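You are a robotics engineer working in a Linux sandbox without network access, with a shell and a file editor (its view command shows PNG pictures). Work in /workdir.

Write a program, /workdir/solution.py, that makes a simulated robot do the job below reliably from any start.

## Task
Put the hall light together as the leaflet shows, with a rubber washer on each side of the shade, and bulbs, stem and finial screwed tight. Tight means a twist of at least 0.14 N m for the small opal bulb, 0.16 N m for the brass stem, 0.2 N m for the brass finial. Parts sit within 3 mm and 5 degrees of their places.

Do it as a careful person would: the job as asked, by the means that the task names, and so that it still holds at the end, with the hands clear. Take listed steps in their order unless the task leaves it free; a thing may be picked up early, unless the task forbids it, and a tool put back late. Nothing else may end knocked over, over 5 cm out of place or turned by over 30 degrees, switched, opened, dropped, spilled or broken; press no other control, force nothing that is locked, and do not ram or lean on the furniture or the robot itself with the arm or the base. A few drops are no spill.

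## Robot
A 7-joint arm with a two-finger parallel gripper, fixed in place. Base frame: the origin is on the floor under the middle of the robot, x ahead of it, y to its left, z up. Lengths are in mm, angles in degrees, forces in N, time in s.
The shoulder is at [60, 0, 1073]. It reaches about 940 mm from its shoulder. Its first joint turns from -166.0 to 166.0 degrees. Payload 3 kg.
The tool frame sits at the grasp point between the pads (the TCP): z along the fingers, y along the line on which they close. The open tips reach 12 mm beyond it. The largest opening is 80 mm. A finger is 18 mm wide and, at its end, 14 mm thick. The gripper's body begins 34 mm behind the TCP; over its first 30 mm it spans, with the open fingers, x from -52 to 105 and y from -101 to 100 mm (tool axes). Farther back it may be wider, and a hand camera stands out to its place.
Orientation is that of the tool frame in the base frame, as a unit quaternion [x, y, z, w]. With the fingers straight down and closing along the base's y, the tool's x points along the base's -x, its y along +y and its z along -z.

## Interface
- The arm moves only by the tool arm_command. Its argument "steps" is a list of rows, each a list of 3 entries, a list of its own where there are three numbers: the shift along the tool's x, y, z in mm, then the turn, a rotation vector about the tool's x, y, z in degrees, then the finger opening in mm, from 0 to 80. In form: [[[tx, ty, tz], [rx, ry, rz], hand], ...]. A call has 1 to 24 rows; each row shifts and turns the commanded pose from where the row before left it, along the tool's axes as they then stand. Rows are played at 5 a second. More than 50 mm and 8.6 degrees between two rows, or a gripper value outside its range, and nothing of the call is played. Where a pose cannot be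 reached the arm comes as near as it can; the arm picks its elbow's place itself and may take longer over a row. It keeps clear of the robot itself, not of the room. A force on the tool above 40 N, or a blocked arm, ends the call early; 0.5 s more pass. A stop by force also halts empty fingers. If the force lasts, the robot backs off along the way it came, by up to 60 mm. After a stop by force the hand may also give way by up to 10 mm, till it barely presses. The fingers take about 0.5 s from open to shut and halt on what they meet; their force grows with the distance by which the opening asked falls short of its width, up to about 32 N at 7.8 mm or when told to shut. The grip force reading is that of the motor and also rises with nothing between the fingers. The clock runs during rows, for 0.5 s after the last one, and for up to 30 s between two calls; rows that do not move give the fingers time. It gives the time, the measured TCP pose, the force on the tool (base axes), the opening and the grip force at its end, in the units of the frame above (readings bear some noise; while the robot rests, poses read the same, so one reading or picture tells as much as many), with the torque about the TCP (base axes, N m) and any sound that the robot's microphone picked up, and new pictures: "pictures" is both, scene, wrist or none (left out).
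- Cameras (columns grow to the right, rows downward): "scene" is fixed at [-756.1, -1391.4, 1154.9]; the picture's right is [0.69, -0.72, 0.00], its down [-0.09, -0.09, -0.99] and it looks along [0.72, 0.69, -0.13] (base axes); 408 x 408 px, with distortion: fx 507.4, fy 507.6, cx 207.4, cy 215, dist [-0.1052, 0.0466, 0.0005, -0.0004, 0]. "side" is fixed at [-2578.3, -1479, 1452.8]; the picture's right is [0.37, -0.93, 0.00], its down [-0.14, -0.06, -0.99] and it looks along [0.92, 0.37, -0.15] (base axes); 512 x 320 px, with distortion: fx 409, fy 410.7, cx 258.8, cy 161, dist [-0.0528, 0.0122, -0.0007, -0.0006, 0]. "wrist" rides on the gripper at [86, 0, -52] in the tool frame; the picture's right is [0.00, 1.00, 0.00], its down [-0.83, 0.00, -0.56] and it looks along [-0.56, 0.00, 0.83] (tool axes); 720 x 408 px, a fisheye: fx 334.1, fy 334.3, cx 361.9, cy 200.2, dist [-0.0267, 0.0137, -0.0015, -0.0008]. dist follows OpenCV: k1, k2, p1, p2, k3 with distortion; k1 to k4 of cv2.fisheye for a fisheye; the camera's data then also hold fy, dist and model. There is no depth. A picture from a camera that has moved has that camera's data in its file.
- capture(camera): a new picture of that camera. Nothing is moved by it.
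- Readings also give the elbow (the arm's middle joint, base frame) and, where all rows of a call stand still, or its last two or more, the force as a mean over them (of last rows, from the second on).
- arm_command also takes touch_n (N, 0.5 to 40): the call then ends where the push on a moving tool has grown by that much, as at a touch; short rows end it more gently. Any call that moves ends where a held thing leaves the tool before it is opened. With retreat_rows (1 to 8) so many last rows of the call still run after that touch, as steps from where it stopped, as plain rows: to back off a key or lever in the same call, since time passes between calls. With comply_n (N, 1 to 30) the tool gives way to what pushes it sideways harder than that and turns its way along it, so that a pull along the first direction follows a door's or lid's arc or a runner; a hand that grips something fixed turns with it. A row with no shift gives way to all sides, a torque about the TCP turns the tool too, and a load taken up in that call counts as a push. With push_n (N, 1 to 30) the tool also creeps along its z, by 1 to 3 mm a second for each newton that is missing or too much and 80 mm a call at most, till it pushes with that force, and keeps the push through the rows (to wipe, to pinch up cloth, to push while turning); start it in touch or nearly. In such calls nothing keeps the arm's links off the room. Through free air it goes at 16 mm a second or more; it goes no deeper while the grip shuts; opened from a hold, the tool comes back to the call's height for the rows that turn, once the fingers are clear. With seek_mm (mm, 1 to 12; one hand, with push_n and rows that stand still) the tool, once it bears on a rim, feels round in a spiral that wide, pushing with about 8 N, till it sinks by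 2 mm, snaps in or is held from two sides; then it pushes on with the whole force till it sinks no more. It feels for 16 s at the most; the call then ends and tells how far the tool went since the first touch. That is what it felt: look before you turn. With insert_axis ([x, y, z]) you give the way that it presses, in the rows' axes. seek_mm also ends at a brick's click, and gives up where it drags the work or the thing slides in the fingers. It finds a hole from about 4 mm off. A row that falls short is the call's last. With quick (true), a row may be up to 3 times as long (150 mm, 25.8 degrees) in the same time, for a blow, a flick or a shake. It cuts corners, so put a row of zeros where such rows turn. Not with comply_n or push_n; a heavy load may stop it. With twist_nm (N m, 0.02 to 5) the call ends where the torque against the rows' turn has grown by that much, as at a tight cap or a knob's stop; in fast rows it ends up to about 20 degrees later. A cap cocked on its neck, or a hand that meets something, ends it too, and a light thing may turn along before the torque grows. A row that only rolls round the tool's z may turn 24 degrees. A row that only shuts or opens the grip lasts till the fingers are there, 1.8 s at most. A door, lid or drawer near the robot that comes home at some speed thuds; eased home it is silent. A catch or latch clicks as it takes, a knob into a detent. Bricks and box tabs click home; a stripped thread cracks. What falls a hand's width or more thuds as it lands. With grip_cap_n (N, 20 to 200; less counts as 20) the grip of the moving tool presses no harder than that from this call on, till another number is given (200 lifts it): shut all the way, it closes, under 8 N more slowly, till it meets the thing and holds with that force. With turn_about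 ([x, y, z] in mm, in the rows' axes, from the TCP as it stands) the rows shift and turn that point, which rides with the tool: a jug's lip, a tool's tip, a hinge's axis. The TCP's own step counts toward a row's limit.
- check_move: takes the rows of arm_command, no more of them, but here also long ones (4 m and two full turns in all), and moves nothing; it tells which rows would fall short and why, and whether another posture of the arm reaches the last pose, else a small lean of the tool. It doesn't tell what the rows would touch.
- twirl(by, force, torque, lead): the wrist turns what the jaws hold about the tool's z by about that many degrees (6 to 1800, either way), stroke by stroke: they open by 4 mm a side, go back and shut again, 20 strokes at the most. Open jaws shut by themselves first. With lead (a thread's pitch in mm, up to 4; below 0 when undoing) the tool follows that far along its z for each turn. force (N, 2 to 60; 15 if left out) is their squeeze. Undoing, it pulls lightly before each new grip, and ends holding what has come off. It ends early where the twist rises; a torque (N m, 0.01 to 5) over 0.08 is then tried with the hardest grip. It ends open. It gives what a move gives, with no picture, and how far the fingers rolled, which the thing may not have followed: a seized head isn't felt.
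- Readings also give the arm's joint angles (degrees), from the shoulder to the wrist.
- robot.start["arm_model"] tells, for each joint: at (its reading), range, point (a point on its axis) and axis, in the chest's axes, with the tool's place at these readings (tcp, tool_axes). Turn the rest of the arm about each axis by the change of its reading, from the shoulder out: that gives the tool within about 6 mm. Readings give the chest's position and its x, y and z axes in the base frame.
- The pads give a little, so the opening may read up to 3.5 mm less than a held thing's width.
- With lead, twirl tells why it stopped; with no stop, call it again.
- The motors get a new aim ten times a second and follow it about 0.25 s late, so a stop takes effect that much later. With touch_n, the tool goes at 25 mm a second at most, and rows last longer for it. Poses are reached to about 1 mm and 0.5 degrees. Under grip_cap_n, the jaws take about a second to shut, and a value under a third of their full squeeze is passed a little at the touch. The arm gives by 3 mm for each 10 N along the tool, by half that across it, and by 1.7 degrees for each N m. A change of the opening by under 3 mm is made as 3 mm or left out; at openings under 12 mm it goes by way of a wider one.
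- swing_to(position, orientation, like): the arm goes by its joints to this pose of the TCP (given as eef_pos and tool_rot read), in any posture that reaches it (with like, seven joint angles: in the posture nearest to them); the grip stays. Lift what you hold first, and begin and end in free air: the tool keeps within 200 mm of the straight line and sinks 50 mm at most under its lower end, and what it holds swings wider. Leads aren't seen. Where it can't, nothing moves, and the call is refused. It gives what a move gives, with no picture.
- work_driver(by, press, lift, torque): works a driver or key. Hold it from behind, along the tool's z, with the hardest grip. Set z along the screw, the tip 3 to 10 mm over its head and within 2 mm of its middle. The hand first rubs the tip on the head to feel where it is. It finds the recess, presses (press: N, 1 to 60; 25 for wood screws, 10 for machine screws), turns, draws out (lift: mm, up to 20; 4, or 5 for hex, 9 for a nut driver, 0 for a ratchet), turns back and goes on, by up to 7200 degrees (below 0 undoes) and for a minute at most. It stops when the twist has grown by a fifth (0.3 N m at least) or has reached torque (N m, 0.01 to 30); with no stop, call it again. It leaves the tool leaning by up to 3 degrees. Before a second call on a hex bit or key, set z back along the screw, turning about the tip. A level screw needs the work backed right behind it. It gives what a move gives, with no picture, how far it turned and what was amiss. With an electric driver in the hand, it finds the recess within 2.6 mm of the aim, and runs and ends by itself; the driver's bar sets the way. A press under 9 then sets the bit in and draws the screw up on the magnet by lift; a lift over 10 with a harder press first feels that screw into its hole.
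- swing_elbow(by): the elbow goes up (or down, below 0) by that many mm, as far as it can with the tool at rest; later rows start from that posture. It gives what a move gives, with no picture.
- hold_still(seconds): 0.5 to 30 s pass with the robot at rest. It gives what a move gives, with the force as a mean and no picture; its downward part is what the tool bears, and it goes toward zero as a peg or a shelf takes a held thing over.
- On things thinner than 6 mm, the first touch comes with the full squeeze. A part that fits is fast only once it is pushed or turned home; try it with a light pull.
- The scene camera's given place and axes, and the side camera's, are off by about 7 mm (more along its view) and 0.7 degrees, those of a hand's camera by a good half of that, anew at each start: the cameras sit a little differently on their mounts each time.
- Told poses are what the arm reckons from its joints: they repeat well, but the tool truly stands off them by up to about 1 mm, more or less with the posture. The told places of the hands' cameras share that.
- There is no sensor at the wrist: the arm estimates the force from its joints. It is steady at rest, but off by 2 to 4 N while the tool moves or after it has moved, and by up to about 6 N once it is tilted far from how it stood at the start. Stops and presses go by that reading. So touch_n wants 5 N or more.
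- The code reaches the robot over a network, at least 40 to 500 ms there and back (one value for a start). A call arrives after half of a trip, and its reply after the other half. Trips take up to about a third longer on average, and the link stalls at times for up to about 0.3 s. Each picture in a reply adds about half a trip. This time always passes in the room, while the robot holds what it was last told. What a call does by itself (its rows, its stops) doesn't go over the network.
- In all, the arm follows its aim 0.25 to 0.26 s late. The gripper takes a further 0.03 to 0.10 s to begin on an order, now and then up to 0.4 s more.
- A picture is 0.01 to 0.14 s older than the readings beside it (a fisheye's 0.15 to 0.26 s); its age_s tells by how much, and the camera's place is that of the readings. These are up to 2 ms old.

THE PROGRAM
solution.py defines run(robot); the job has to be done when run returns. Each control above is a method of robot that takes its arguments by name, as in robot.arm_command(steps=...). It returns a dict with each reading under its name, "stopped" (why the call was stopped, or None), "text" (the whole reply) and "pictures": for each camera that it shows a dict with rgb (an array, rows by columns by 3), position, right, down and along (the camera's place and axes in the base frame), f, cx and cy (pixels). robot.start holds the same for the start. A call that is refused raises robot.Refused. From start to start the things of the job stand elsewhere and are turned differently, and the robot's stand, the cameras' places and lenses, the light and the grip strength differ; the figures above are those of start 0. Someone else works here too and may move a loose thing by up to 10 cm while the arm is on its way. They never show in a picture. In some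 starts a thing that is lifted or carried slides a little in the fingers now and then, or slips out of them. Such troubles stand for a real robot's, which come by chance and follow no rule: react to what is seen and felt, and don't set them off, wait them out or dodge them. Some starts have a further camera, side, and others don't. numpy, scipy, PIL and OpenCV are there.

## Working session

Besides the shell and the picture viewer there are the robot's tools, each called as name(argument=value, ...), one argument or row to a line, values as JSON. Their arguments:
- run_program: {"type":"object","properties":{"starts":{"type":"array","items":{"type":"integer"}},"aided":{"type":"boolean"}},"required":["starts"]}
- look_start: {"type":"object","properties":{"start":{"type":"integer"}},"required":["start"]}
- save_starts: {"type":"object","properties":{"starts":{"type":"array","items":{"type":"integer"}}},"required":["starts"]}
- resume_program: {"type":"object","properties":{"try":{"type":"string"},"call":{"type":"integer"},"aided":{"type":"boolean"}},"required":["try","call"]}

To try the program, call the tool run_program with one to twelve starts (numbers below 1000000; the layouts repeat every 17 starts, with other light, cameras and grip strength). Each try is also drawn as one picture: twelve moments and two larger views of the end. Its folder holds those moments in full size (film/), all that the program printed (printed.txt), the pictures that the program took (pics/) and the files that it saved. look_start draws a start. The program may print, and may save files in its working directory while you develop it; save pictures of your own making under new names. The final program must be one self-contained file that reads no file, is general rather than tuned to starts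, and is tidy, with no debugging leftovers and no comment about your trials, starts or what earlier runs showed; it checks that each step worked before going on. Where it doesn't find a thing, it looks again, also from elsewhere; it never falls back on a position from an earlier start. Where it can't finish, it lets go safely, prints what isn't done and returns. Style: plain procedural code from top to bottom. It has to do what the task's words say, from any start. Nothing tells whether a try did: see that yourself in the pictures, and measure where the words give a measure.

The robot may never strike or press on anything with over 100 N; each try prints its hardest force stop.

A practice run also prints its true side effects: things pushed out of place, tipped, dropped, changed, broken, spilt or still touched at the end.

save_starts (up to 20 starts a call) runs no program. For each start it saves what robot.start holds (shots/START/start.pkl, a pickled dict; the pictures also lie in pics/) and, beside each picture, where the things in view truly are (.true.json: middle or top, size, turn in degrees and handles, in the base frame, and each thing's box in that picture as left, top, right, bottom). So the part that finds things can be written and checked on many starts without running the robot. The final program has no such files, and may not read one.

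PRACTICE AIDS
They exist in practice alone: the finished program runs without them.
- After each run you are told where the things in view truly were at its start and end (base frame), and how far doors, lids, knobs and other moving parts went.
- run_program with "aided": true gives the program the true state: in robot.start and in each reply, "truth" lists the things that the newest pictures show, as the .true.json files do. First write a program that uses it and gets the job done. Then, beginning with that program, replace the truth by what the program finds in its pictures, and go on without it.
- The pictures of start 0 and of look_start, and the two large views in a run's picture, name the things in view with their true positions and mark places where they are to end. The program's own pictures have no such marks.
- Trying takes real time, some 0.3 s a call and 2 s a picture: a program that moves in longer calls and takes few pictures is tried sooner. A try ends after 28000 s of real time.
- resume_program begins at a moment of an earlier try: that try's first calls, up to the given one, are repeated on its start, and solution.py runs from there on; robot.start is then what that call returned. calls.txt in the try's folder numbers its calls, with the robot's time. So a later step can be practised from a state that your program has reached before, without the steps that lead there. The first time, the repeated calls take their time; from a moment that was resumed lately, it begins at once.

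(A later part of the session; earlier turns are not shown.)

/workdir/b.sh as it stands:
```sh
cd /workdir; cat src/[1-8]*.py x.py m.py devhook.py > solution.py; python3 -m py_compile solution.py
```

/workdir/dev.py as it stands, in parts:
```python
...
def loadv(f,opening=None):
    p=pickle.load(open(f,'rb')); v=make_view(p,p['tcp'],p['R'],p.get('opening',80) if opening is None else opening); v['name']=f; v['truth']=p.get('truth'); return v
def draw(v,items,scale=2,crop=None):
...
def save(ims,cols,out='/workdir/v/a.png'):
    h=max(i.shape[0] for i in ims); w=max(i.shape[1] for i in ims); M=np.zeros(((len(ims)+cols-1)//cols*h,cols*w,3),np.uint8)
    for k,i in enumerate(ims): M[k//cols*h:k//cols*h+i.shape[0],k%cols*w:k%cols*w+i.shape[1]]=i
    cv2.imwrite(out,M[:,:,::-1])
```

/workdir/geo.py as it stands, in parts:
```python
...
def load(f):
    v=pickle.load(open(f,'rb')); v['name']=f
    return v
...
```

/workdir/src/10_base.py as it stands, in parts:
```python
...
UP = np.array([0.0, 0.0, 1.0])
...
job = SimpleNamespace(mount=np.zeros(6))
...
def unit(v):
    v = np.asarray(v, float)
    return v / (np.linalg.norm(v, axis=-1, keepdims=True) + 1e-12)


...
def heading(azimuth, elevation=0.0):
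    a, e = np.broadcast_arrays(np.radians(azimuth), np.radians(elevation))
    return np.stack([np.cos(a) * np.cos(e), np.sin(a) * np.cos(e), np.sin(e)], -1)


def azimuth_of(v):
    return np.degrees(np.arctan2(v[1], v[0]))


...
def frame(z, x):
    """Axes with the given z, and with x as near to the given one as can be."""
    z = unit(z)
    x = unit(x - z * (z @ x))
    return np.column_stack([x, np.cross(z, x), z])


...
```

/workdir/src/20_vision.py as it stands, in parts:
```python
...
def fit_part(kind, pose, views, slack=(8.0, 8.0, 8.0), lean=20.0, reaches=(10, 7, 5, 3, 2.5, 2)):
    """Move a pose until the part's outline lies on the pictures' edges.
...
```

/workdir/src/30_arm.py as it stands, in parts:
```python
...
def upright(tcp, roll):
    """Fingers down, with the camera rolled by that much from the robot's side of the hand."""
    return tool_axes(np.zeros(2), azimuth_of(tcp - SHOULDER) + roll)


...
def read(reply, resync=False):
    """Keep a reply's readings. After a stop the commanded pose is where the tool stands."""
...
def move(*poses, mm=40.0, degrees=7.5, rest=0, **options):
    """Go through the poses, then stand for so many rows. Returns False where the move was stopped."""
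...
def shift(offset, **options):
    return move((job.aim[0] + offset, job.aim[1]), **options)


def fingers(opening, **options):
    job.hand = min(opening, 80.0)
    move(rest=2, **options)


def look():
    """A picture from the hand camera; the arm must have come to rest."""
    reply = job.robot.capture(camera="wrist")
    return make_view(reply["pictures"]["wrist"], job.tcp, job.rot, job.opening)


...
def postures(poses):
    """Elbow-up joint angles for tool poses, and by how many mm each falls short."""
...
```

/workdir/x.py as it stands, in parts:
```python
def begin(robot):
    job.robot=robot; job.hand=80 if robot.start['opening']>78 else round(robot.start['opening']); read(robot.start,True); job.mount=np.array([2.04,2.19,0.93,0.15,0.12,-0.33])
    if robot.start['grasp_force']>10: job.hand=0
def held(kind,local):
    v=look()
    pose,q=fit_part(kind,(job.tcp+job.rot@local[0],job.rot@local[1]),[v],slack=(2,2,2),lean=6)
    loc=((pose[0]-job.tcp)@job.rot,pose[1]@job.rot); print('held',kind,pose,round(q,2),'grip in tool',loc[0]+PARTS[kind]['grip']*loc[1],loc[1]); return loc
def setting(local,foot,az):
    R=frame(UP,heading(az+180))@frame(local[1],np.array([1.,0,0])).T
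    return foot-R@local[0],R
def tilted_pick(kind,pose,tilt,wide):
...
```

```bash
cd /workdir && cat > t5.py <<'EOF'
from dev import *
import pickle
from types import SimpleNamespace as NS
job.robot=NS(start=pickle.load(open('shots/4/start.pkl','rb')))
job.mount=np.array([2.04,2.19,0.93,0.15,0.12,-0.33])
print(job.robot.start['arm_model'])
for s in range(17):
    st=pickle.load(open(f'shots/{s}/start.pkl','rb')); print(s,st['eef_pos'],st['tool_rot'],st['chest position'],st['arm_model']['point'][1],list(st['pictures']))
vs=[loadv(f) for f in sorted(glob.glob('runs/004_start4/c*.pkl'))]
ax=unit([0,-1,0.1]); pose,q=fit_part('stem',(np.array([441,384,764.])-71*ax,ax),vs,reaches=(14,10,7,5,3,2)); print(pose,q)
foot,ax=pose; G=foot+102*ax
for t in (30,35,40,45):
    R=frame(heading(azimuth_of(-ax),t-90),-ax*[1,1,0]); print(t,postures([(G,R)]))
EOF
python3 t5.py
```

```text
{'at': [26.24, -29.67, 2.48, 145.59, 1.36, 64.05, 27.83], 'range': [[-164.0, 164.0], [-99.0, 99.0], [-164.0, 164.0], [6.0, 174.0], [-164.0, 164.0], [-33.0, 179.0], [-209.0, 119.0]], 'point': [[60.0, 0.0, 0.0], [60.0, 0.0, 0.0], [-80.3, -69.2, 274.6], [-17.7, -34.3, 315.4], [318.8, 145.3, 221.6], [318.8, 145.3, 221.6], [396.7, 186.4, 114.6]], 'axis': [[0.0, 0.0, 1.0], [-0.4421, 0.897, 0.0], [-0.4441, -0.2189, 0.8689], [-0.4755, 0.8795, -0.0215], [0.7955, 0.4194, -0.4374], [-0.4664, 0.8846, -0.0001], [0.0002, 0.0001, -1.0]], 'slides': [False, False, False, False, False, False, False], 'tcp': [396.7, 186.4, 14.6], 'tool_axes': [[-1.0, 0.0005, -0.0002], [0.0005, 1.0, 0.0001], [0.0002, 0.0001, -1.0]]}
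0 [500.8, 192.9, 1022.6] [0.0, 1.0, 0.0, 0.0] [0.1, 0.2, 1072.9] [60.0, 0.0, 0.0] ['scene', 'wrist', 'side']
1 [406.3, 298.0, 1075.5] [-0.001, 1.0, -0.001, -0.001] [-0.0, -0.0, 1073.0] [60.0, 0.0, 0.0] ['scene', 'wrist', 'side']
2 [478.9, 37.5, 1041.6] [-0.001, 1.0, 0.0, 0.0] [-0.2, -0.2, 1072.9] [60.0, 0.0, 0.0] ['scene', 'wrist', 'side']
3 [357.2, 419.4, 1083.0] [0.0, 1.0, 0.0, 0.0] [0.0, 0.0, 1073.0] [60.0, 0.0, 0.0] ['scene', 'wrist', 'side']
4 [396.7, 186.5, 1087.7] [0.0, 1.0, 0.0, 0.0] [0.1, 0.1, 1073.2] [60.0, 0.0, 0.0] ['scene', 'wrist', 'side']
5 [240.7, 452.4, 1071.5] [0.0, 1.0, 0.0, 0.0] [-0.1, 0.0, 1073.2] [60.0, 0.0, 0.0] ['scene', 'wrist', 'side']
6 [389.2, 289.6, 1068.6] [0.0, 1.0, 0.0, 0.0] [-0.1, 0.1, 1072.9] [60.0, 0.0, 0.0] ['scene', 'wrist', 'side']
7 [122.7, 468.9, 1079.9] [-0.001, 1.0, 0.0, 0.0] [-0.1, -0.1, 1073.0] [60.0, 0.0, 0.0] ['scene', 'wrist', 'side']
8 [109.0, 367.8, 1053.8] [0.0, 1.0, 0.0, -0.001] [-0.0, 0.1, 1072.9] [60.0, 0.0, 0.0] ['scene', 'wrist', 'side']
9 [345.7, 310.6, 1092.0] [0.0, 1.0, 0.0, 0.0] [-0.1, 0.0, 1073.0] [60.0, 0.0, 0.0] ['scene', 'wrist', 'side']
10 [22.6, 540.2, 1039.7] [0.0, 1.0, 0.0, 0.0] [-0.2, -0.2, 1072.8] [60.0, 0.0, 0.0] ['scene', 'wrist', 'side']
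11 [426.9, -33.2, 1045.0] [0.0, 1.0, 0.0, 0.0] [-0.0, -0.1, 1073.0] [60.0, 0.0, 0.0] ['scene', 'wrist', 'side']
12 [380.3, 411.5, 1044.3] [0.001, 1.0, 0.001, 0.0] [-0.1, 0.0, 1073.0] [60.0, 0.0, 0.0] ['scene', 'wrist', 'side']
13 [515.0, 220.6, 1002.4] [0.0, 1.0, 0.0, 0.0] [0.0, 0.1, 1072.9] [60.0, 0.0, 0.0] ['scene', 'wrist', 'side']
14 [352.1, -333.5, 1076.5] [0.0, 1.0, 0.0, 0.0] [0.1, 0.1, 1073.1] [60.0, 0.0, 0.0] ['scene', 'wrist', 'side']
15 [387.3, 174.1, 1026.1] [0.0, 1.0, 0.0, 0.0] [-0.2, 0.0, 1073.0] [60.0, 0.0, 0.0] ['scene', 'wrist', 'side']
16 [185.0, 521.5, 1006.8] [0.0, 1.0, 0.0, 0.0] [0.0, -0.1, 1073.0] [60.0, 0.0, 0.0] ['scene', 'wrist', 'side']
(array([433.54, 454.69, 756.45]), array([ 0.11, -0.99,  0.1 ])) 0.8776795881316604
30 (array([[ 42.18,  29.8 ,   0.  , 129.31,  85.02,  24.01,  45.28]]), array([0.]))
35 (array([[ 40.29,  29.92,   0.  , 129.32,  91.09,  28.42,  38.16]]), array([0.]))
40 (array([[ 38.24,  30.21,   0.  , 129.52,  95.56,  33.25,  32.44]]), array([0.]))
45 (array([[ 36.14,  30.72,   0.  , 129.79,  98.81,  38.39,  27.8 ]]), array([0.]))
```

```bash
cd /workdir && cat > m.py <<'EOF'
def run(robot):
    begin(robot)
    p=np.array([450,300,900.]); move((p,upright(p,0)))
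    local=tilted_pick('stem',(np.array([433.54, 454.69, 756.45]), unit([ 0.11, -0.99,  0.1 ])),28,48)
    shift(UP*110)
    S=np.array([536.5,218.0,774])
    p,R=setting(local,S+UP*85,115); print(postures([(p,R)])); move((p,R),rest=2)
    local=held('stem',local)
    p,R=setting(local,S+UP*25,115); move((p,R),rest=2); local=held('stem',local)
    p,R=setting(local,S+UP*4,115); move((p,R),rest=2); local=held('stem',local)
EOF
sh b.sh
```

```text
(no output)
```

resume_program(
  try="011_start4",
  call=48,
  aided=true,
)

```text
start 4: the program ran to its end; ended at 195 s after 18 calls; force stops 0; side effects: hl stem is still touched; picture: runs/013_start4/film.png
truly, at the start (base frame, mm): rubber shade washer middle [510.0, 410.0, 762.0], turned -90.0 degrees; stepped glass shade middle [518.0, -67.0, 811.0], turned -56.0 degrees; rubber shade washer middle [510.0, 480.0, 762.0], turned -90.0 degrees; brass trim disc middle [610.0, 495.0, 765.0], turned -90.0 degrees; small opal bulb middle [370.0, 340.0, 772.0], turned 113.0 degrees; small opal bulb middle [478.0, 578.0, 772.0], turned 87.0 degrees; brass stem middle [441.0, 384.0, 764.0], turned 165.0 degrees; brass finial middle [564.0, 551.0, 768.0], turned -109.0 degrees; hall light pan middle [540.0, 220.0, 769.0], turned -90.0 degrees; hall light board middle [510.0, 220.0, 763.0], turned -90.0 degrees
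truly, at the end (base frame, mm): rubber shade washer middle [510.0, 410.0, 762.0], turned -90.0 degrees; stepped glass shade middle [518.0, -67.0, 811.0], turned -56.0 degrees; rubber shade washer middle [510.0, 480.0, 762.0], turned -90.0 degrees; brass trim disc middle [610.0, 495.0, 765.0], turned -90.0 degrees; small opal bulb middle [535.0, 173.0, 804.0], turned -51.0 degrees; small opal bulb middle [478.0, 578.0, 772.0], turned 87.0 degrees; brass stem middle [539.0, 215.0, 848.0], turned -49.0 degrees; brass finial middle [564.0, 551.0, 768.0], turned -109.0 degrees; hall light pan middle [536.0, 218.0, 769.0], turned -92.0 degrees; hall light board middle [510.0, 220.0, 763.0], turned -90.0 degrees; hall light leaflet middle [828.0, 205.0, 873.0], turned -86.0 degrees
; finial [564, 551, 768] y-109 t0; board [510, 220, 763] y-90 t0; pan [536, 218, 769] y-92 t0; leaflet [828, 205, 873] y-86 t0
#4 177s arm_c {'steps': 4} h 70.0 [448.1, 330.9, 810.9] tilt 28 F [-1.2, 2.3, 0.4] T [-0.09, -0.04, 0.11] op 70.2 0.0 J [38, 22, 2, 135, 73, 23, 55] 
#5 picture 
fit [433.28 454.59 755.49] [ 0.11 -0.99  0.11] 0.928914011957024
#6 179s arm_c {'steps': 2} h 48.0 [448.1, 330.9, 811.0] tilt 28 F [-1.3, 2.4, 0.3] T [-0.09, -0.04, 0.11] op 48.2 0.0 J [38, 22, 2, 135, 73, 23, 55] 
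#7 180s arm_c {'steps': 5} h 48.0 [445.7, 354.5, 769.4] tilt 28 F [0.3, 1.2, -0.9] T [0.08, 0.08, 0.16] op 48.2 0.0 J [38, 30, 5, 130, 79, 20, 50] 
#8 182s arm_c {'steps': 2} h 0.0 [445.5, 354.1, 769.3] tilt 28 F [-0.5, 1.3, -0.5] T [0.1, -0.1, 0.16] op 28.6 24.6 J [38, 30, 5, 130, 79, 20, 50] 
#9 183s arm_c {'steps': 4} h 0.0 [445.6, 353.5, 799.3] tilt 28 F [0.4, 0.9, -3.6] T [0.16, 0.05, -0.07] op 28.6 25.7 J [39, 25, 4, 132, 74, 22, 56] 
#10 picture stem [442, 383, 794] y165 t84
held stem (array([433.44, 453.89, 785.57]), array([ 0.12, -0.99,  0.11])) 0.82 grip in tool [-1.34  0.46  2.03] [-0.83  0.02 -0.56]
#11 185s arm_c {'steps': 3} h 0.0 [444.6, 353.8, 909.1] tilt 28 F [-0.9, 1.5, -2.5] T [0.03, -0.02, -0.07] op 28.6 24.8 J [41, 8, -1, 138, 55, 28, 77] 
(array([[   8.16,   16.19,    0.  ,  120.33,   53.31,   76.99, -136.91]]), array([0.]))
#12 190s arm_c {'steps': 24} h 0.0 [528.3, 231.0, 955.4] tilt 52 F [-1.9, 3.7, -1.3] T [-0.08, 0.02, 0.04] op 28.6 24.9 J [14, 14, -3, 124, 54, 72, -114] 
#13 192s arm_c {'steps': 5} h 0.0 [538.5, 216.1, 961.5] tilt 56 F [-1.0, 3.3, -1.9] T [-0.07, 0.0, -0.01] op 28.6 25.3 J [14, 16, -6, 120, 55, 78, -137] 
#14 picture stem [537, 218, 931] y-49 t1
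held stem (array([536.96, 218.44, 860.17]), array([-0.  ,  0.02,  1.  ])) 0.9 grip in tool [-3.11 -0.17  3.4 ] [-0.84  0.01 -0.55]
#15 194s arm_c {'steps': 4} h 0.0 [538.6, 214.2, 900.3] tilt 57 F [-1.7, 3.2, -0.7] T [-0.04, -0.09, 0.18] op 28.6 24.8 J [13, 23, -5, 120, 57, 75, -143] 
#16 picture stem [537, 216, 870] y-49 t0
held stem (array([535.1 , 221.39, 800.04]), array([ 0.01, -0.02,  1.  ])) 0.81 grip in tool [-4.32  0.15  3.45] [-0.82  0.02 -0.57]
#17 195s arm_c {'steps': 3} h 0.0 [539.7, 213.1, 878.5] tilt 55 F [-1.9, 3.6, -0.1] T [-0.13, -0.08, 0.15] op 28.6 25.1 J [13, 25, -5, 120, 57, 72, -145] 
#18 picture stem [539, 215, 848] y-49 t1
held stem (array([537.72, 217.99, 778.32]), array([-0.01,  0.  ,  1.  ])) 0.69 grip in tool [-4.76  0.1   3.58] [-0.82  0.02 -0.57]
```

```bash
cd /workdir && cat > t5.py <<'EOF'
from dev import *
job.mount=np.array([2.04,2.19,0.93,0.15,0.12,-0.33])
ims=[]
for n,pose in ((10,([433.44, 453.89, 785.57],[ 0.12, -0.99,  0.11])),(14,([536.96, 218.44, 860.17],[0,0.02,1])),(16,([535.1 , 221.39, 800.04],[0.01,-0.02,1])),(18,([537.72, 217.99, 778.32],[-0.01,0,1]))):
    v=loadv('runs/013_start4/p%03d.pkl'%n); ims.append(draw(v,[('stem',(np.array(pose[0]),unit(pose[1])))],scale=2)[:,360:1080])
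save(ims,2)
EOF
python3 t5.py
```

```text
(no output)
```

View /workdir/v/a.png

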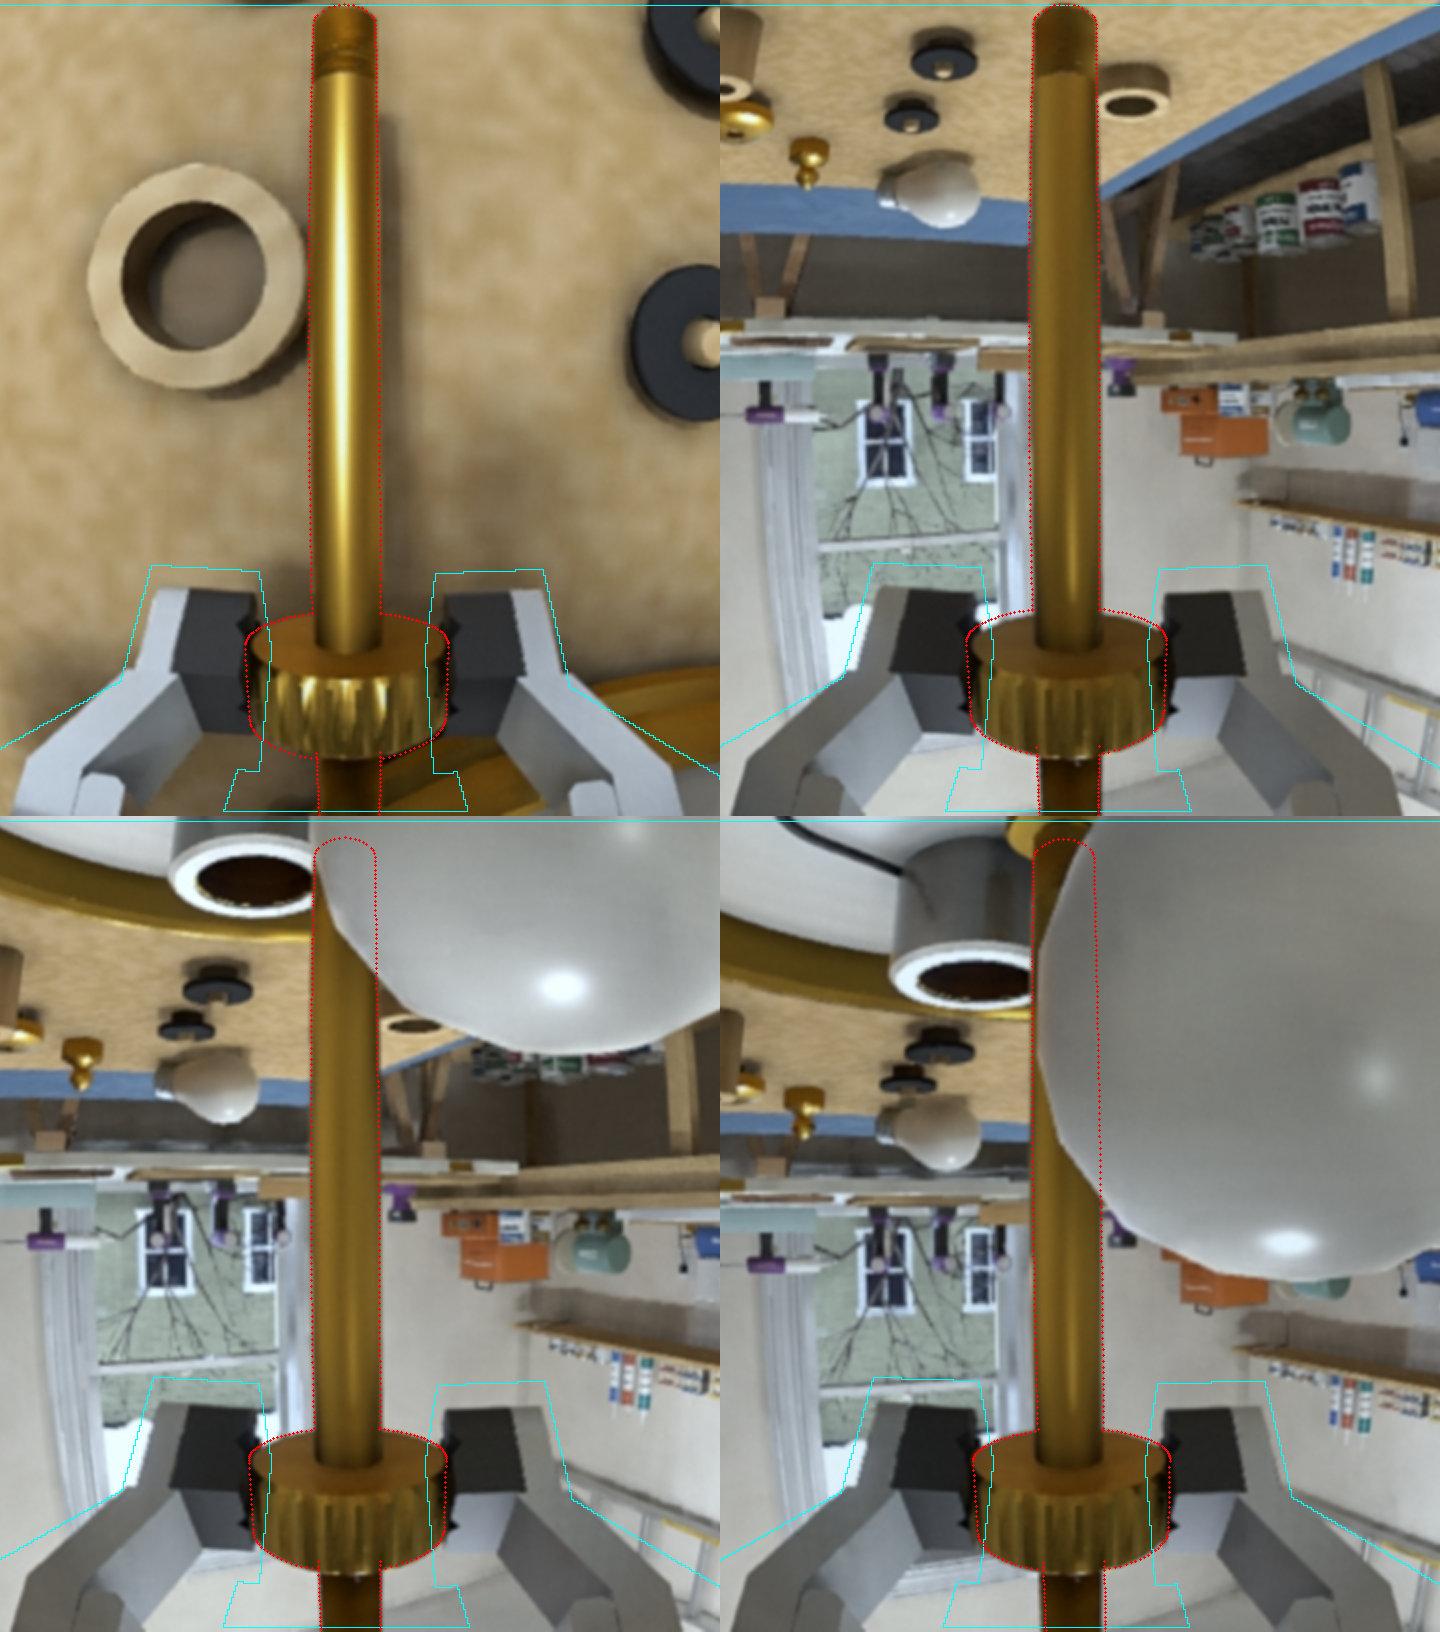

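```bash
cd /workdir && cat > m.py <<'EOF'
def run(robot):
    begin(robot)
    ax=unit([-0.83,0.02,-0.56]); local=(np.array([-1.1,0.46,1.9])-102*ax,ax)
    ax=UP@job.rot; ax=unit([ax[0],0.02,ax[2]])
    print(ax)
    S=np.array([536.5,218.0,774])
    p=job.aim[0]; R=job.aim[1]
    look()
    shift(-UP*79,rest=2); look()
    shift(-UP*25,mm=2,touch_n=6); move(rest=2); look()
    fingers(48); look(); move((job.aim[0]-job.aim[1][:,2]*60,job.aim[1]),rest=2); look()
    p=S+UP*190; move((p,upright(p,45)),rest=2); look()
EOF
sh b.sh
```

```text
(no output)
```

resume_program(
  try="013_start4",
  call=61,
  aided=true,
)

```text
start 4: the program ran to its end; ended at 203 s after 12 calls; force stops 0; side effects: none; picture: runs/014_start4/film.png
truly, at the start (base frame, mm): rubber shade washer middle [510.0, 410.0, 762.0], turned -90.0 degrees; stepped glass shade middle [518.0, -67.0, 811.0], turned -56.0 degrees; rubber shade washer middle [510.0, 480.0, 762.0], turned -90.0 degrees; brass trim disc middle [610.0, 495.0, 765.0], turned -90.0 degrees; small opal bulb middle [370.0, 340.0, 772.0], turned 113.0 degrees; small opal bulb middle [478.0, 578.0, 772.0], turned 87.0 degrees; brass stem middle [441.0, 384.0, 764.0], turned 165.0 degrees; brass finial middle [564.0, 551.0, 768.0], turned -109.0 degrees; hall light pan middle [540.0, 220.0, 769.0], turned -90.0 degrees; hall light board middle [510.0, 220.0, 763.0], turned -90.0 degrees
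truly, at the end (base frame, mm): rubber shade washer middle [510.0, 410.0, 762.0], turned -90.0 degrees; stepped glass shade middle [518.0, -67.0, 811.0], turned -56.0 degrees; rubber shade washer middle [510.0, 480.0, 762.0], turned -90.0 degrees; brass trim disc middle [610.0, 495.0, 765.0], turned -90.0 degrees; small opal bulb middle [535.0, 173.0, 804.0], turned -51.0 degrees; small opal bulb middle [478.0, 578.0, 772.0], turned 87.0 degrees; brass stem middle [536.0, 218.0, 837.0], turned -49.0 degrees; brass finial middle [564.0, 551.0, 768.0], turned -109.0 degrees; hall light pan middle [536.0, 218.0, 769.0], turned -92.0 degrees; hall light board middle [510.0, 220.0, 763.0], turned -90.0 degrees; hall light leaflet middle [828.0, 205.0, 873.0], turned -86.0 degrees
[-0.83  0.02 -0.56]
#1 picture washer [510, 410, 762] y-90 t0; shade [518, -67, 811] y-56 t0; washer [510, 480, 762] y-90 t0; disc [610, 495, 765] y-90 t0; bulb [535, 173, 804] y-51 t0; bulb [478, 578, 772] y87 t77; stem [537, 218, 931] y-49 t1; finial [564, 551, 768] y-109 t0; pan [536, 218, 769] y-92 t0; board [510, 220, 763] y-90 t0; leaflet [828, 205, 873] y-86 t0
#2 193s arm_c {'steps': 4} h 0.0 [538.6, 215.8, 882.2] tilt 56 F [-1.8, 4.1, -0.7] T [-0.15, -0.04, 0.16] op 28.6 24.6 J [13, 25, -4, 119, 57, 73, -144] 
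#3 picture stem [538, 218, 852] y-49 t1
#4 196s arm_c {'steps': 13, 'touch_n': 6} h 0.0 [537.6, 215.9, 867.2] tilt 56 F [-0.9, 3.8, 1.8] T [-0.08, -0.06, 0.36] op 28.6 24.9 J [13, 27, -4, 119, 58, 72, -146] ["stopped in row 10: the force on the tool changed by as much as was asked; the commanded pose now lies on the row's line, as far along as the tool got"]
#5 197s arm_c {'steps': 2} h 0.0 [537.7, 215.9, 867.2] tilt 56 F [-2.3, 5.3, 2.2] T [-0.1, -0.05, 0.38] op 28.6 24.8 J [13, 27, -4, 119, 58, 72, -146] 
#6 picture stem [536, 218, 837] y-49 t0
#7 198s arm_c {'steps': 2} h 48.0 [539.1, 216.0, 867.1] tilt 56 F [-0.6, 3.7, 0.7] T [-0.24, 0.07, 0.16] op 47.6 0.1 J [13, 27, -4, 119, 58, 72, -146] 
#8 picture 
#9 200s arm_c {'steps': 4} h 48.0 [560.9, 171.9, 900.9] tilt 56 F [-0.4, 4.3, -1.0] T [-0.04, 0.09, 0.22] op 47.6 0.0 J [9, 26, -6, 116, 53, 78, -144] 
#10 picture 
#11 203s arm_c {'steps': 12} h 48.0 [537.4, 218.1, 964.2] tilt 1 F [-1.0, 0.2, -2.3] T [0.03, -0.13, 0.01] op 47.6 0.0 J [34, 4, -10, 131, 0, 45, -45] 
#12 picture
```

```bash
cd /workdir && cat > m.py <<'EOF'
def run(robot):
    begin(robot)
    look()
    G=np.array([536.5,218.0,766+111])
    R=upright(G,90)
    move((G+UP*50,R),(G,R),mm=15,rest=1)
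    for k in range(3):
        r=robot.twirl(by=720,force=15,torque=0.3,lead=1.0); read(r,True); job.hand=round(r['opening'])
        look()
        if 'torque asked' in r['text']: break
    shift(UP*70,rest=2); look()
EOF
sh b.sh; tail -1 runs/014_start4/calls.txt
```

```text
73 203.2 s capture
```

resume_program(
  try="014_start4",
  call=72,
  aided=true,
)

```text
start 4: the program ran to its end; ended at 305 s after 8 calls; force stops 0; side effects: none; picture: runs/015_start4/film.png
truly, at the start (base frame, mm): rubber shade washer middle [510.0, 410.0, 762.0], turned -90.0 degrees; stepped glass shade middle [518.0, -67.0, 811.0], turned -56.0 degrees; rubber shade washer middle [510.0, 480.0, 762.0], turned -90.0 degrees; brass trim disc middle [610.0, 495.0, 765.0], turned -90.0 degrees; small opal bulb middle [370.0, 340.0, 772.0], turned 113.0 degrees; small opal bulb middle [478.0, 578.0, 772.0], turned 87.0 degrees; brass stem middle [441.0, 384.0, 764.0], turned 165.0 degrees; brass finial middle [564.0, 551.0, 768.0], turned -109.0 degrees; hall light pan middle [540.0, 220.0, 769.0], turned -90.0 degrees; hall light board middle [510.0, 220.0, 763.0], turned -90.0 degrees
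truly, at the end (base frame, mm): rubber shade washer middle [510.0, 410.0, 762.0], turned -90.0 degrees; stepped glass shade middle [518.0, -67.0, 811.0], turned -56.0 degrees; rubber shade washer middle [510.0, 480.0, 762.0], turned -90.0 degrees; brass trim disc middle [610.0, 495.0, 765.0], turned -90.0 degrees; small opal bulb middle [535.0, 173.0, 804.0], turned -51.0 degrees; small opal bulb middle [478.0, 578.0, 772.0], turned 87.0 degrees; brass stem middle [536.0, 218.0, 833.0], turned -49.0 degrees; brass finial middle [564.0, 551.0, 768.0], turned -109.0 degrees; hall light pan middle [536.0, 218.0, 769.0], turned -92.0 degrees; hall light board middle [510.0, 220.0, 763.0], turned -90.0 degrees; hall light leaflet middle [828.0, 205.0, 873.0], turned -86.0 degrees
#1 picture washer [510, 410, 762] y-90 t0; shade [518, -67, 811] y-56 t0; washer [510, 480, 762] y-90 t0; disc [610, 495, 765] y-90 t0; bulb [535, 173, 804] y-51 t0; bulb [478, 578, 772] y87 t77; stem [536, 218, 837] y-49 t0; finial [564, 551, 768] y-109 t0; pan [536, 218, 769] y-92 t0; board [510, 220, 763] y-90 t0; leaflet [828, 205, 873] y-86 t0
#2 206s arm_c {'steps': 11} h 48.0 [535.1, 218.2, 876.7] tilt 0 F [-1.1, 1.1, -0.2] T [-0.07, -0.19, 0.15] op 47.6 0.1 J [30, 14, -5, 133, 3, 34, -92] 
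#3 247s twirl {'by': 720, 'force': 15, 'torque': 0.3, 'lead': 1.0} h  [536.4, 217.1, 875.4] tilt 1 F [-1.4, 0.5, -1.1] T [-0.1, -0.14, 0.0] op 44.5 0.1 J [53, 16, -28, 132, 14, 35, 80] ['fingers rolled: 720.0', 'strokes: 5']
#4 picture stem [536, 218, 835] y-50 t0
#5 303s twirl {'by': 720, 'force': 15, 'torque': 0.3, 'lead': 1.0} h  [536.4, 218.0, 874.1] tilt 1 F [0.2, 1.0, -0.6] T [-0.12, 0.04, 0.15] op 44.7 0.0 J [47, 16, -22, 132, 11, 35, 23] ['fingers rolled: 671.0', 'strokes: 6', 'stopped: the twist at the wrist rose to the torque asked for']
#6 picture stem [536, 218, 833] y-49 t0
#7 304s arm_c {'steps': 4} h 45.0 [536.0, 217.5, 944.0] tilt 1 F [-0.3, 1.5, -1.2] T [-0.15, 0.01, 0.07] op 44.7 0.1 J [48, 7, -24, 130, 4, 44, 27] 
#8 picture
```

```bash
cd /workdir && cat > m.py <<'EOF'
def vpick(kind,foot,dz,wide,roll,hover=50,**kw):
    R=upright(foot,roll); G=foot+UP*dz
    move((G+UP*(hover+50),upright(foot,roll+60)),rest=2); v0=look(); move((G+UP*hover,R),rest=2); v=look()
    (foot,ax),q=fit_part(kind,(foot,UP),[v0,v],lean=2); print('fit',kind,foot,ax,q); G=foot+UP*dz
    fingers(wide); move((G+UP*20,R),(G,R),mm=15,rest=1); fingers(0,**kw)
    local=((foot-job.tcp)@job.rot,ax@job.rot); local[0][1]=0; look(); shift(UP*30,mm=15,rest=2); look(); return local
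def vplace(local,S,roll,depth,up=0):
    R=upright(S,roll); p=S-R@local[0]
    move((np.array([*job.aim[0][:2],p[2]+25]),job.aim[1]),(p+UP*25,R),rest=2); look()
    move((p+UP*4,R),rest=2); look()
    shift(-UP*depth,mm=3,touch_n=6); look()
def run(robot):
    begin(robot)
    S=np.array([536.4,218.0,904])
    local=vpick('washer',np.array([510.,410,760]),9,48,60)
    vplace(local,S,60,45); fingers(48); look(); shift(UP*70,rest=2); look()
    shift(UP*20)
    local=vpick('shade',np.array([518.,-67,752]),115,76,60)
    vplace(local,S,60,104); 
    shift(-UP*70,mm=3,touch_n=6); look()
    fingers(76); look(); shift(UP*70,rest=2); look()
EOF
sh b.sh; tail -1 runs/015_start4/calls.txt
```

```text
80 304.6 s capture
```

resume_program(
  try="015_start4",
  call=79,
  aided=true,
)

```text
start 4: the program crashed; ended at 334 s after 24 calls; force stops 0; side effects: none; picture: runs/016_start4/film.png
truly, at the start (base frame, mm): rubber shade washer middle [510.0, 410.0, 762.0], turned -90.0 degrees; stepped glass shade middle [518.0, -67.0, 811.0], turned -56.0 degrees; rubber shade washer middle [510.0, 480.0, 762.0], turned -90.0 degrees; brass trim disc middle [610.0, 495.0, 765.0], turned -90.0 degrees; small opal bulb middle [370.0, 340.0, 772.0], turned 113.0 degrees; small opal bulb middle [478.0, 578.0, 772.0], turned 87.0 degrees; brass stem middle [441.0, 384.0, 764.0], turned 165.0 degrees; brass finial middle [564.0, 551.0, 768.0], turned -109.0 degrees; hall light pan middle [540.0, 220.0, 769.0], turned -90.0 degrees; hall light board middle [510.0, 220.0, 763.0], turned -90.0 degrees
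truly, at the end (base frame, mm): rubber shade washer middle [535.0, 218.0, 872.0], turned -108.0 degrees; stepped glass shade middle [518.0, -67.0, 811.0], turned -56.0 degrees; rubber shade washer middle [510.0, 480.0, 762.0], turned -90.0 degrees; brass trim disc middle [610.0, 495.0, 765.0], turned -90.0 degrees; small opal bulb middle [535.0, 173.0, 804.0], turned -51.0 degrees; small opal bulb middle [478.0, 578.0, 772.0], turned 87.0 degrees; brass stem middle [536.0, 218.0, 833.0], turned -49.0 degrees; brass finial middle [564.0, 551.0, 768.0], turned -109.0 degrees; hall light pan middle [536.0, 218.0, 769.0], turned -92.0 degrees; hall light board middle [510.0, 220.0, 763.0], turned -90.0 degrees; orange crew t-shirt middle [841.0, -261.0, 786.0], its own corners (two of the hem, then the upper outer ends) [[884.0, -163.0, 742.0], [865.0, -195.0, 741.0], [801.0, -165.0, 771.0], [815.0, -166.0, 744.0]], the middle of its top edge [820.0, -320.0, 819.0], 12% lying open; hall light leaflet middle [828.0, 205.0, 873.0], turned -86.0 degrees
0 319s arm_c {'steps': 4} h 0.0 [510.1, 411.3, 799.2] tilt 0 F [-1.1, 0.6, -3.1] T [0.0, -0.04, -0.05] op 30.4 25.0 J [48, 35, -6, 113, 6, 32, -64] 
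#11 picture washer [510, 410, 792] y-91 t1
#12 322s arm_c {'steps': 11} h 0.0 [536.3, 219.7, 940.2] tilt 0 F [-0.1, 0.5, -0.9] T [-0.1, 0.06, 0.2] op 30.4 24.8 J [40, 7, -15, 132, 3, 42, -62] 
#13 picture washer [536, 218, 933] y-108 t1
#14 323s arm_c {'steps': 3} h 0.0 [535.6, 218.7, 919.2] tilt 0 F [-0.7, 0.2, -1.5] T [0.12, -0.07, 0.11] op 30.4 25.0 J [39, 9, -15, 132, 4, 39, -63] 
#15 picture washer [535, 217, 912] y-108 t1
#16 327s arm_c {'steps': 15, 'touch_n': 6} h 0.0 [535.6, 219.9, 879.0] tilt 0 F [-0.6, -1.2, 0.7] T [0.18, 0.06, 0.25] op 30.2 25.4 J [42, 14, -17, 133, 8, 34, -65] ["stopped in row 15: the force on the tool changed by as much as was asked; the commanded pose now lies on the row's line, as far along as the tool got"]
#17 picture washer [535, 218, 872] y-108 t1
#18 328s arm_c {'steps': 2} h 48.0 [536.5, 219.0, 879.1] tilt 0 F [-0.9, -0.5, -1.4] T [0.12, -0.01, 0.16] op 48.3 0.0 J [42, 14, -17, 133, 8, 34, -65] 
#19 picture washer [535, 218, 872] y-108 t0
#20 330s arm_c {'steps': 4} h 48.0 [535.9, 219.0, 949.2] tilt 0 F [0.1, 0.1, -1.5] T [0.07, -0.02, 0.13] op 48.3 0.0 J [42, 6, -17, 131, 3, 43, -62] 
#21 picture 
#22 331s arm_c {'steps': 1} h 48.0 [535.7, 219.1, 969.4] tilt 0 F [-0.9, 0.7, -2.3] T [0.03, -0.1, -0.11] op 48.3 0.0 J [42, 4, -17, 130, 2, 46, -61] 
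#23 333s arm_c {'steps': 10} h 48.0 [518.6, -67.9, 968.0] tilt 0 F [0.1, 1.6, -1.6] T [-0.14, 0.1, 0.13] op 48.3 0.1 J [25, -7, -33, 142, -6, 44, -116] 
Traceback (most recent call last):
  File "solution.py", line 448, in run
    _run(_wrap(robot))
    ~~~~^^^^^^^^^^^^^^
  File "solution.py", line 408, in run
    local=vpick('shade',np.array([518.,-67,752]),115,76,60)
  File "solution.py", line 393, in vpick
    move((G+UP*(hover+50),upright(foot,roll+60)),rest=2); v0=look(); move((G+UP*hover,R),rest=2); v=look()
                                                             ~~~~^^
  File "solution.py", line 337, in look
    reply = job.robot.capture(camera="wrist")
  File "solution.py", line 438, in f
    k=(t['name'],tuple(t['centre']),t['yaw'],t['tilt'])
                                    ~^^^^^^^
KeyError: 'yaw'
```

```bash
cd /workdir && sed -i "s/k=(t\['name'\],tuple(t\['centre'\]),t\['yaw'\],t\['tilt'\])/if 'yaw' not in t: continue\n                    k=(t['name'],tuple(t['centre']),t['yaw'],t['tilt'])/" devhook.py && python3 - <<'EOF'
s=open('/workdir/m.py').read()
s=s.replace("""    local=vpick('washer',np.array([510.,410,760]),9,48,60)
    vplace(local,S,60,45); fingers(48); look(); shift(UP*70,rest=2); look()
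    shift(UP*20)
""","""    shift(UP*20)
    j=postures([job.aim])[0][0]; print(j)
    read(robot.swing_to(position=job.aim[0].tolist(),orientation=Rotation.from_matrix(job.aim[1]).as_quat().tolist(),like=j.tolist()),True)
""")
open('/workdir/m.py','w').write(s)
EOF
sh b.sh; head -12 runs/016_start4/printed.txt | cut -c1-200
```

```text
#1 310s arm_c {'steps': 24} h 45.0 [509.7, 410.6, 869.7] tilt 0 F [-0.6, -0.6, -1.5] T [0.14, -0.24, 0.06] op 44.7 0.1 J [39, 26, 4, 114, -3, 40, -118] 
#2 311s arm_c {'steps': 1} h 45.0 [509.5, 410.7, 869.7] tilt 0 F [-0.5, -0.6, -1.5] T [0.14, -0.23, 0.06] op 44.7 0.2 J [39, 26, 4, 114, -3, 40, -118] 
#3 picture washer [510, 410, 762] y-90 t0; shade [518, -67, 811] y-56 t0; washer [510, 480, 762] y-90 t0; disc [610, 495, 765] y-90 t0; bulb [535, 173, 804] y-51 t0; bulb [478, 578, 772] y87 t77; stem
#4 313s arm_c {'steps': 10} h 45.0 [509.9, 411.2, 819.8] tilt 0 F [0.7, -1.2, -0.3] T [0.18, -0.04, 0.13] op 44.7 0.1 J [49, 32, -7, 114, 6, 34, -64] 
#5 picture 
fit washer [510.12 410.64 759.68] [-0.02  0.04  1.  ] 1.0
#6 315s arm_c {'steps': 2} h 48.0 [509.9, 411.1, 819.9] tilt 0 F [0.8, -1.2, -0.4] T [0.17, -0.04, 0.14] op 47.7 0.1 J [49, 32, -7, 114, 6, 34, -64] 
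#7 316s arm_c {'steps': 6} h 48.0 [510.7, 411.3, 769.5] tilt 0 F [-1.3, 0.3, 0.3] T [0.01, -0.16, 0.15] op 47.7 0.0 J [48, 38, -5, 112, 7, 30, -64] 
#8 318s arm_c {'steps': 2} h 0.0 [510.6, 411.4, 769.6] tilt 0 F [-1.3, 0.4, 0.1] T [-0.01, -0.16, 0.15] op 30.4 24.7 J [48, 38, -5, 112, 7, 30, -64] 
#9 picture washer [511, 410, 762] y-91 t1
#10 319s arm_c {'steps': 4} h 0.0 [510.1, 411.3, 799.2] tilt 0 F [-1.1, 0.6, -3.1] T [0.0, -0.04, -0.05] op 30.4 25.0 J [48, 35, -6, 113, 6, 32, -64] 
#11 picture washer [510, 410, 792] y-91 t1
```

resume_program(
  try="016_start4",
  call=100,
  aided=true,
)

```text
start 4: the program ran to its end; ended at 364 s after 25 calls; force stops 0; side effects: none; picture: runs/017_start4/film.png
truly, at the start (base frame, mm): rubber shade washer middle [510.0, 410.0, 762.0], turned -90.0 degrees; stepped glass shade middle [518.0, -67.0, 811.0], turned -56.0 degrees; rubber shade washer middle [510.0, 480.0, 762.0], turned -90.0 degrees; brass trim disc middle [610.0, 495.0, 765.0], turned -90.0 degrees; small opal bulb middle [370.0, 340.0, 772.0], turned 113.0 degrees; small opal bulb middle [478.0, 578.0, 772.0], turned 87.0 degrees; brass stem middle [441.0, 384.0, 764.0], turned 165.0 degrees; brass finial middle [564.0, 551.0, 768.0], turned -109.0 degrees; hall light pan middle [540.0, 220.0, 769.0], turned -90.0 degrees; hall light board middle [510.0, 220.0, 763.0], turned -90.0 degrees
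truly, at the end (base frame, mm): rubber shade washer middle [535.0, 218.0, 872.0], turned -109.0 degrees; stepped glass shade middle [536.0, 216.0, 819.0], turned -27.0 degrees; rubber shade washer middle [510.0, 480.0, 762.0], turned -90.0 degrees; brass trim disc middle [610.0, 495.0, 765.0], turned -90.0 degrees; small opal bulb middle [535.0, 173.0, 804.0], turned -51.0 degrees; small opal bulb middle [478.0, 578.0, 772.0], turned 87.0 degrees; brass stem middle [536.0, 218.0, 833.0], turned -49.0 degrees; brass finial middle [564.0, 551.0, 768.0], turned -109.0 degrees; hall light pan middle [536.0, 218.0, 769.0], turned -92.0 degrees; hall light board middle [510.0, 220.0, 763.0], turned -90.0 degrees; hall light leaflet middle [828.0, 205.0, 873.0], turned -86.0 degrees
51, 768] y-109 t0; pan [536, 218, 769] y-92 t0; board [510, 220, 763] y-90 t0; leaflet [828, 205, 873] y-86 t0
#5 338s arm_c {'steps': 10} h 48.0 [517.9, -67.1, 918.0] tilt 0 F [-1.4, -0.1, 0.6] T [0.0, -0.07, 0.2] op 48.3 0.1 J [11, 0, -20, 144, 0, 36, -60] 
#6 picture 
fit shade [518.49 -65.76 751.56] [-0.   -0.01  1.  ] 0.9658444022770398
#7 339s arm_c {'steps': 2} h 76.0 [517.9, -67.1, 918.0] tilt 0 F [-1.6, 0.0, 0.6] T [0.01, -0.08, 0.2] op 76.3 0.0 J [11, 0, -20, 144, 0, 36, -60] 
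#8 341s arm_c {'steps': 6} h 76.0 [518.5, -66.2, 867.6] tilt 0 F [-0.8, 0.7, 0.1] T [0.02, -0.13, 0.24] op 76.3 0.0 J [11, 8, -18, 145, 6, 28, -64] 
#9 342s arm_c {'steps': 2} h 0.0 [518.5, -66.2, 867.5] tilt 0 F [-2.7, 0.5, 2.3] T [0.38, 0.01, 0.51] op 51.1 24.8 J [11, 8, -18, 145, 6, 28, -64] 
#10 picture 
#11 343s arm_c {'steps': 4} h 0.0 [518.5, -65.7, 897.8] tilt 0 F [-0.1, 0.2, -8.0] T [0.1, -0.01, 0.08] op 50.7 23.8 J [11, 3, -19, 144, 2, 33, -62] 
#12 picture shade [517, -67, 841] y-57 t0
#13 347s arm_c {'steps': 14} h 0.0 [536.2, 218.0, 1046.1] tilt 0 F [0.1, -1.0, -7.3] T [0.21, -0.1, 0.15] op 50.2 22.7 J [26, -2, -1, 125, 0, 57, -60] 
#14 picture shade [536, 218, 989] y-26 t2
#15 348s arm_c {'steps': 3} h 0.0 [536.4, 217.6, 1024.4] tilt 0 F [-1.3, -0.6, -6.0] T [0.03, -0.12, 0.17] op 50.2 22.4 J [26, -1, -1, 127, 0, 54, -60] 
#16 picture shade [536, 217, 968] y-27 t2
#17 354s arm_c {'steps': 24, 'touch_n': 6} h 0.0 [536.7, 217.7, 952.7] tilt 0 F [-1.4, 0.1, -3.9] T [0.04, -0.19, 0.26] op 50.2 22.6 J [25, 5, -1, 131, 0, 44, -60] 
#18 357s arm_c {'steps': 11, 'touch_n': 6} h 0.0 [536.9, 217.8, 920.0] tilt 0 F [-0.6, -0.2, -5.4] T [0.06, -0.1, 0.18] op 50.2 22.3 J [25, 9, -1, 132, 0, 40, -60] 
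#19 picture shade [537, 217, 863] y-27 t2
#20 361s arm_c {'steps': 24, 'touch_n': 6} h 0.0 [536.5, 218.2, 875.8] tilt 0 F [0.1, 1.1, -4.0] T [0.03, -0.05, 0.17] op 50.0 22.5 J [25, 14, 0, 133, 0, 33, -60] ["stopped in row 18: the force on the tool changed by as much as was asked; the commanded pose now lies on the row's line, as far along as the tool got"]
#21 picture washer [535, 218, 872] y-109 t0; shade [536, 217, 819] y-27 t0
#22 362s arm_c {'steps': 2} h 76.0 [536.5, 218.3, 875.8] tilt 0 F [-0.7, 0.2, -0.6] T [0.06, -0.1, 0.19] op 76.0 0.1 J [25, 14, 0, 133, 0, 33, -60] 
#23 picture shade [536, 216, 819] y-27 t0
#24 364s arm_c {'steps': 4} h 76.0 [536.1, 217.5, 945.7] tilt 0 F [-0.8, 0.4, -2.6] T [0.07, -0.13, 0.04] op 76.0 0.1 J [25, 6, 0, 131, 0, 43, -60] 
#25 picture
```

```bash
cd /workdir && cat > t5.py <<'EOF'
from dev import *
ims=[loadv(f)['rgb'].astype(np.uint8) for f in ['runs/016_start4/p009.pkl','runs/016_start4/p015.pkl','runs/016_start4/p021.pkl']+['runs/017_start4/p%03d.pkl'%n for n in (6,10,14,16,25)]]
save(ims,2)
EOF
python3 t5.py
```

```text
(no output)
```

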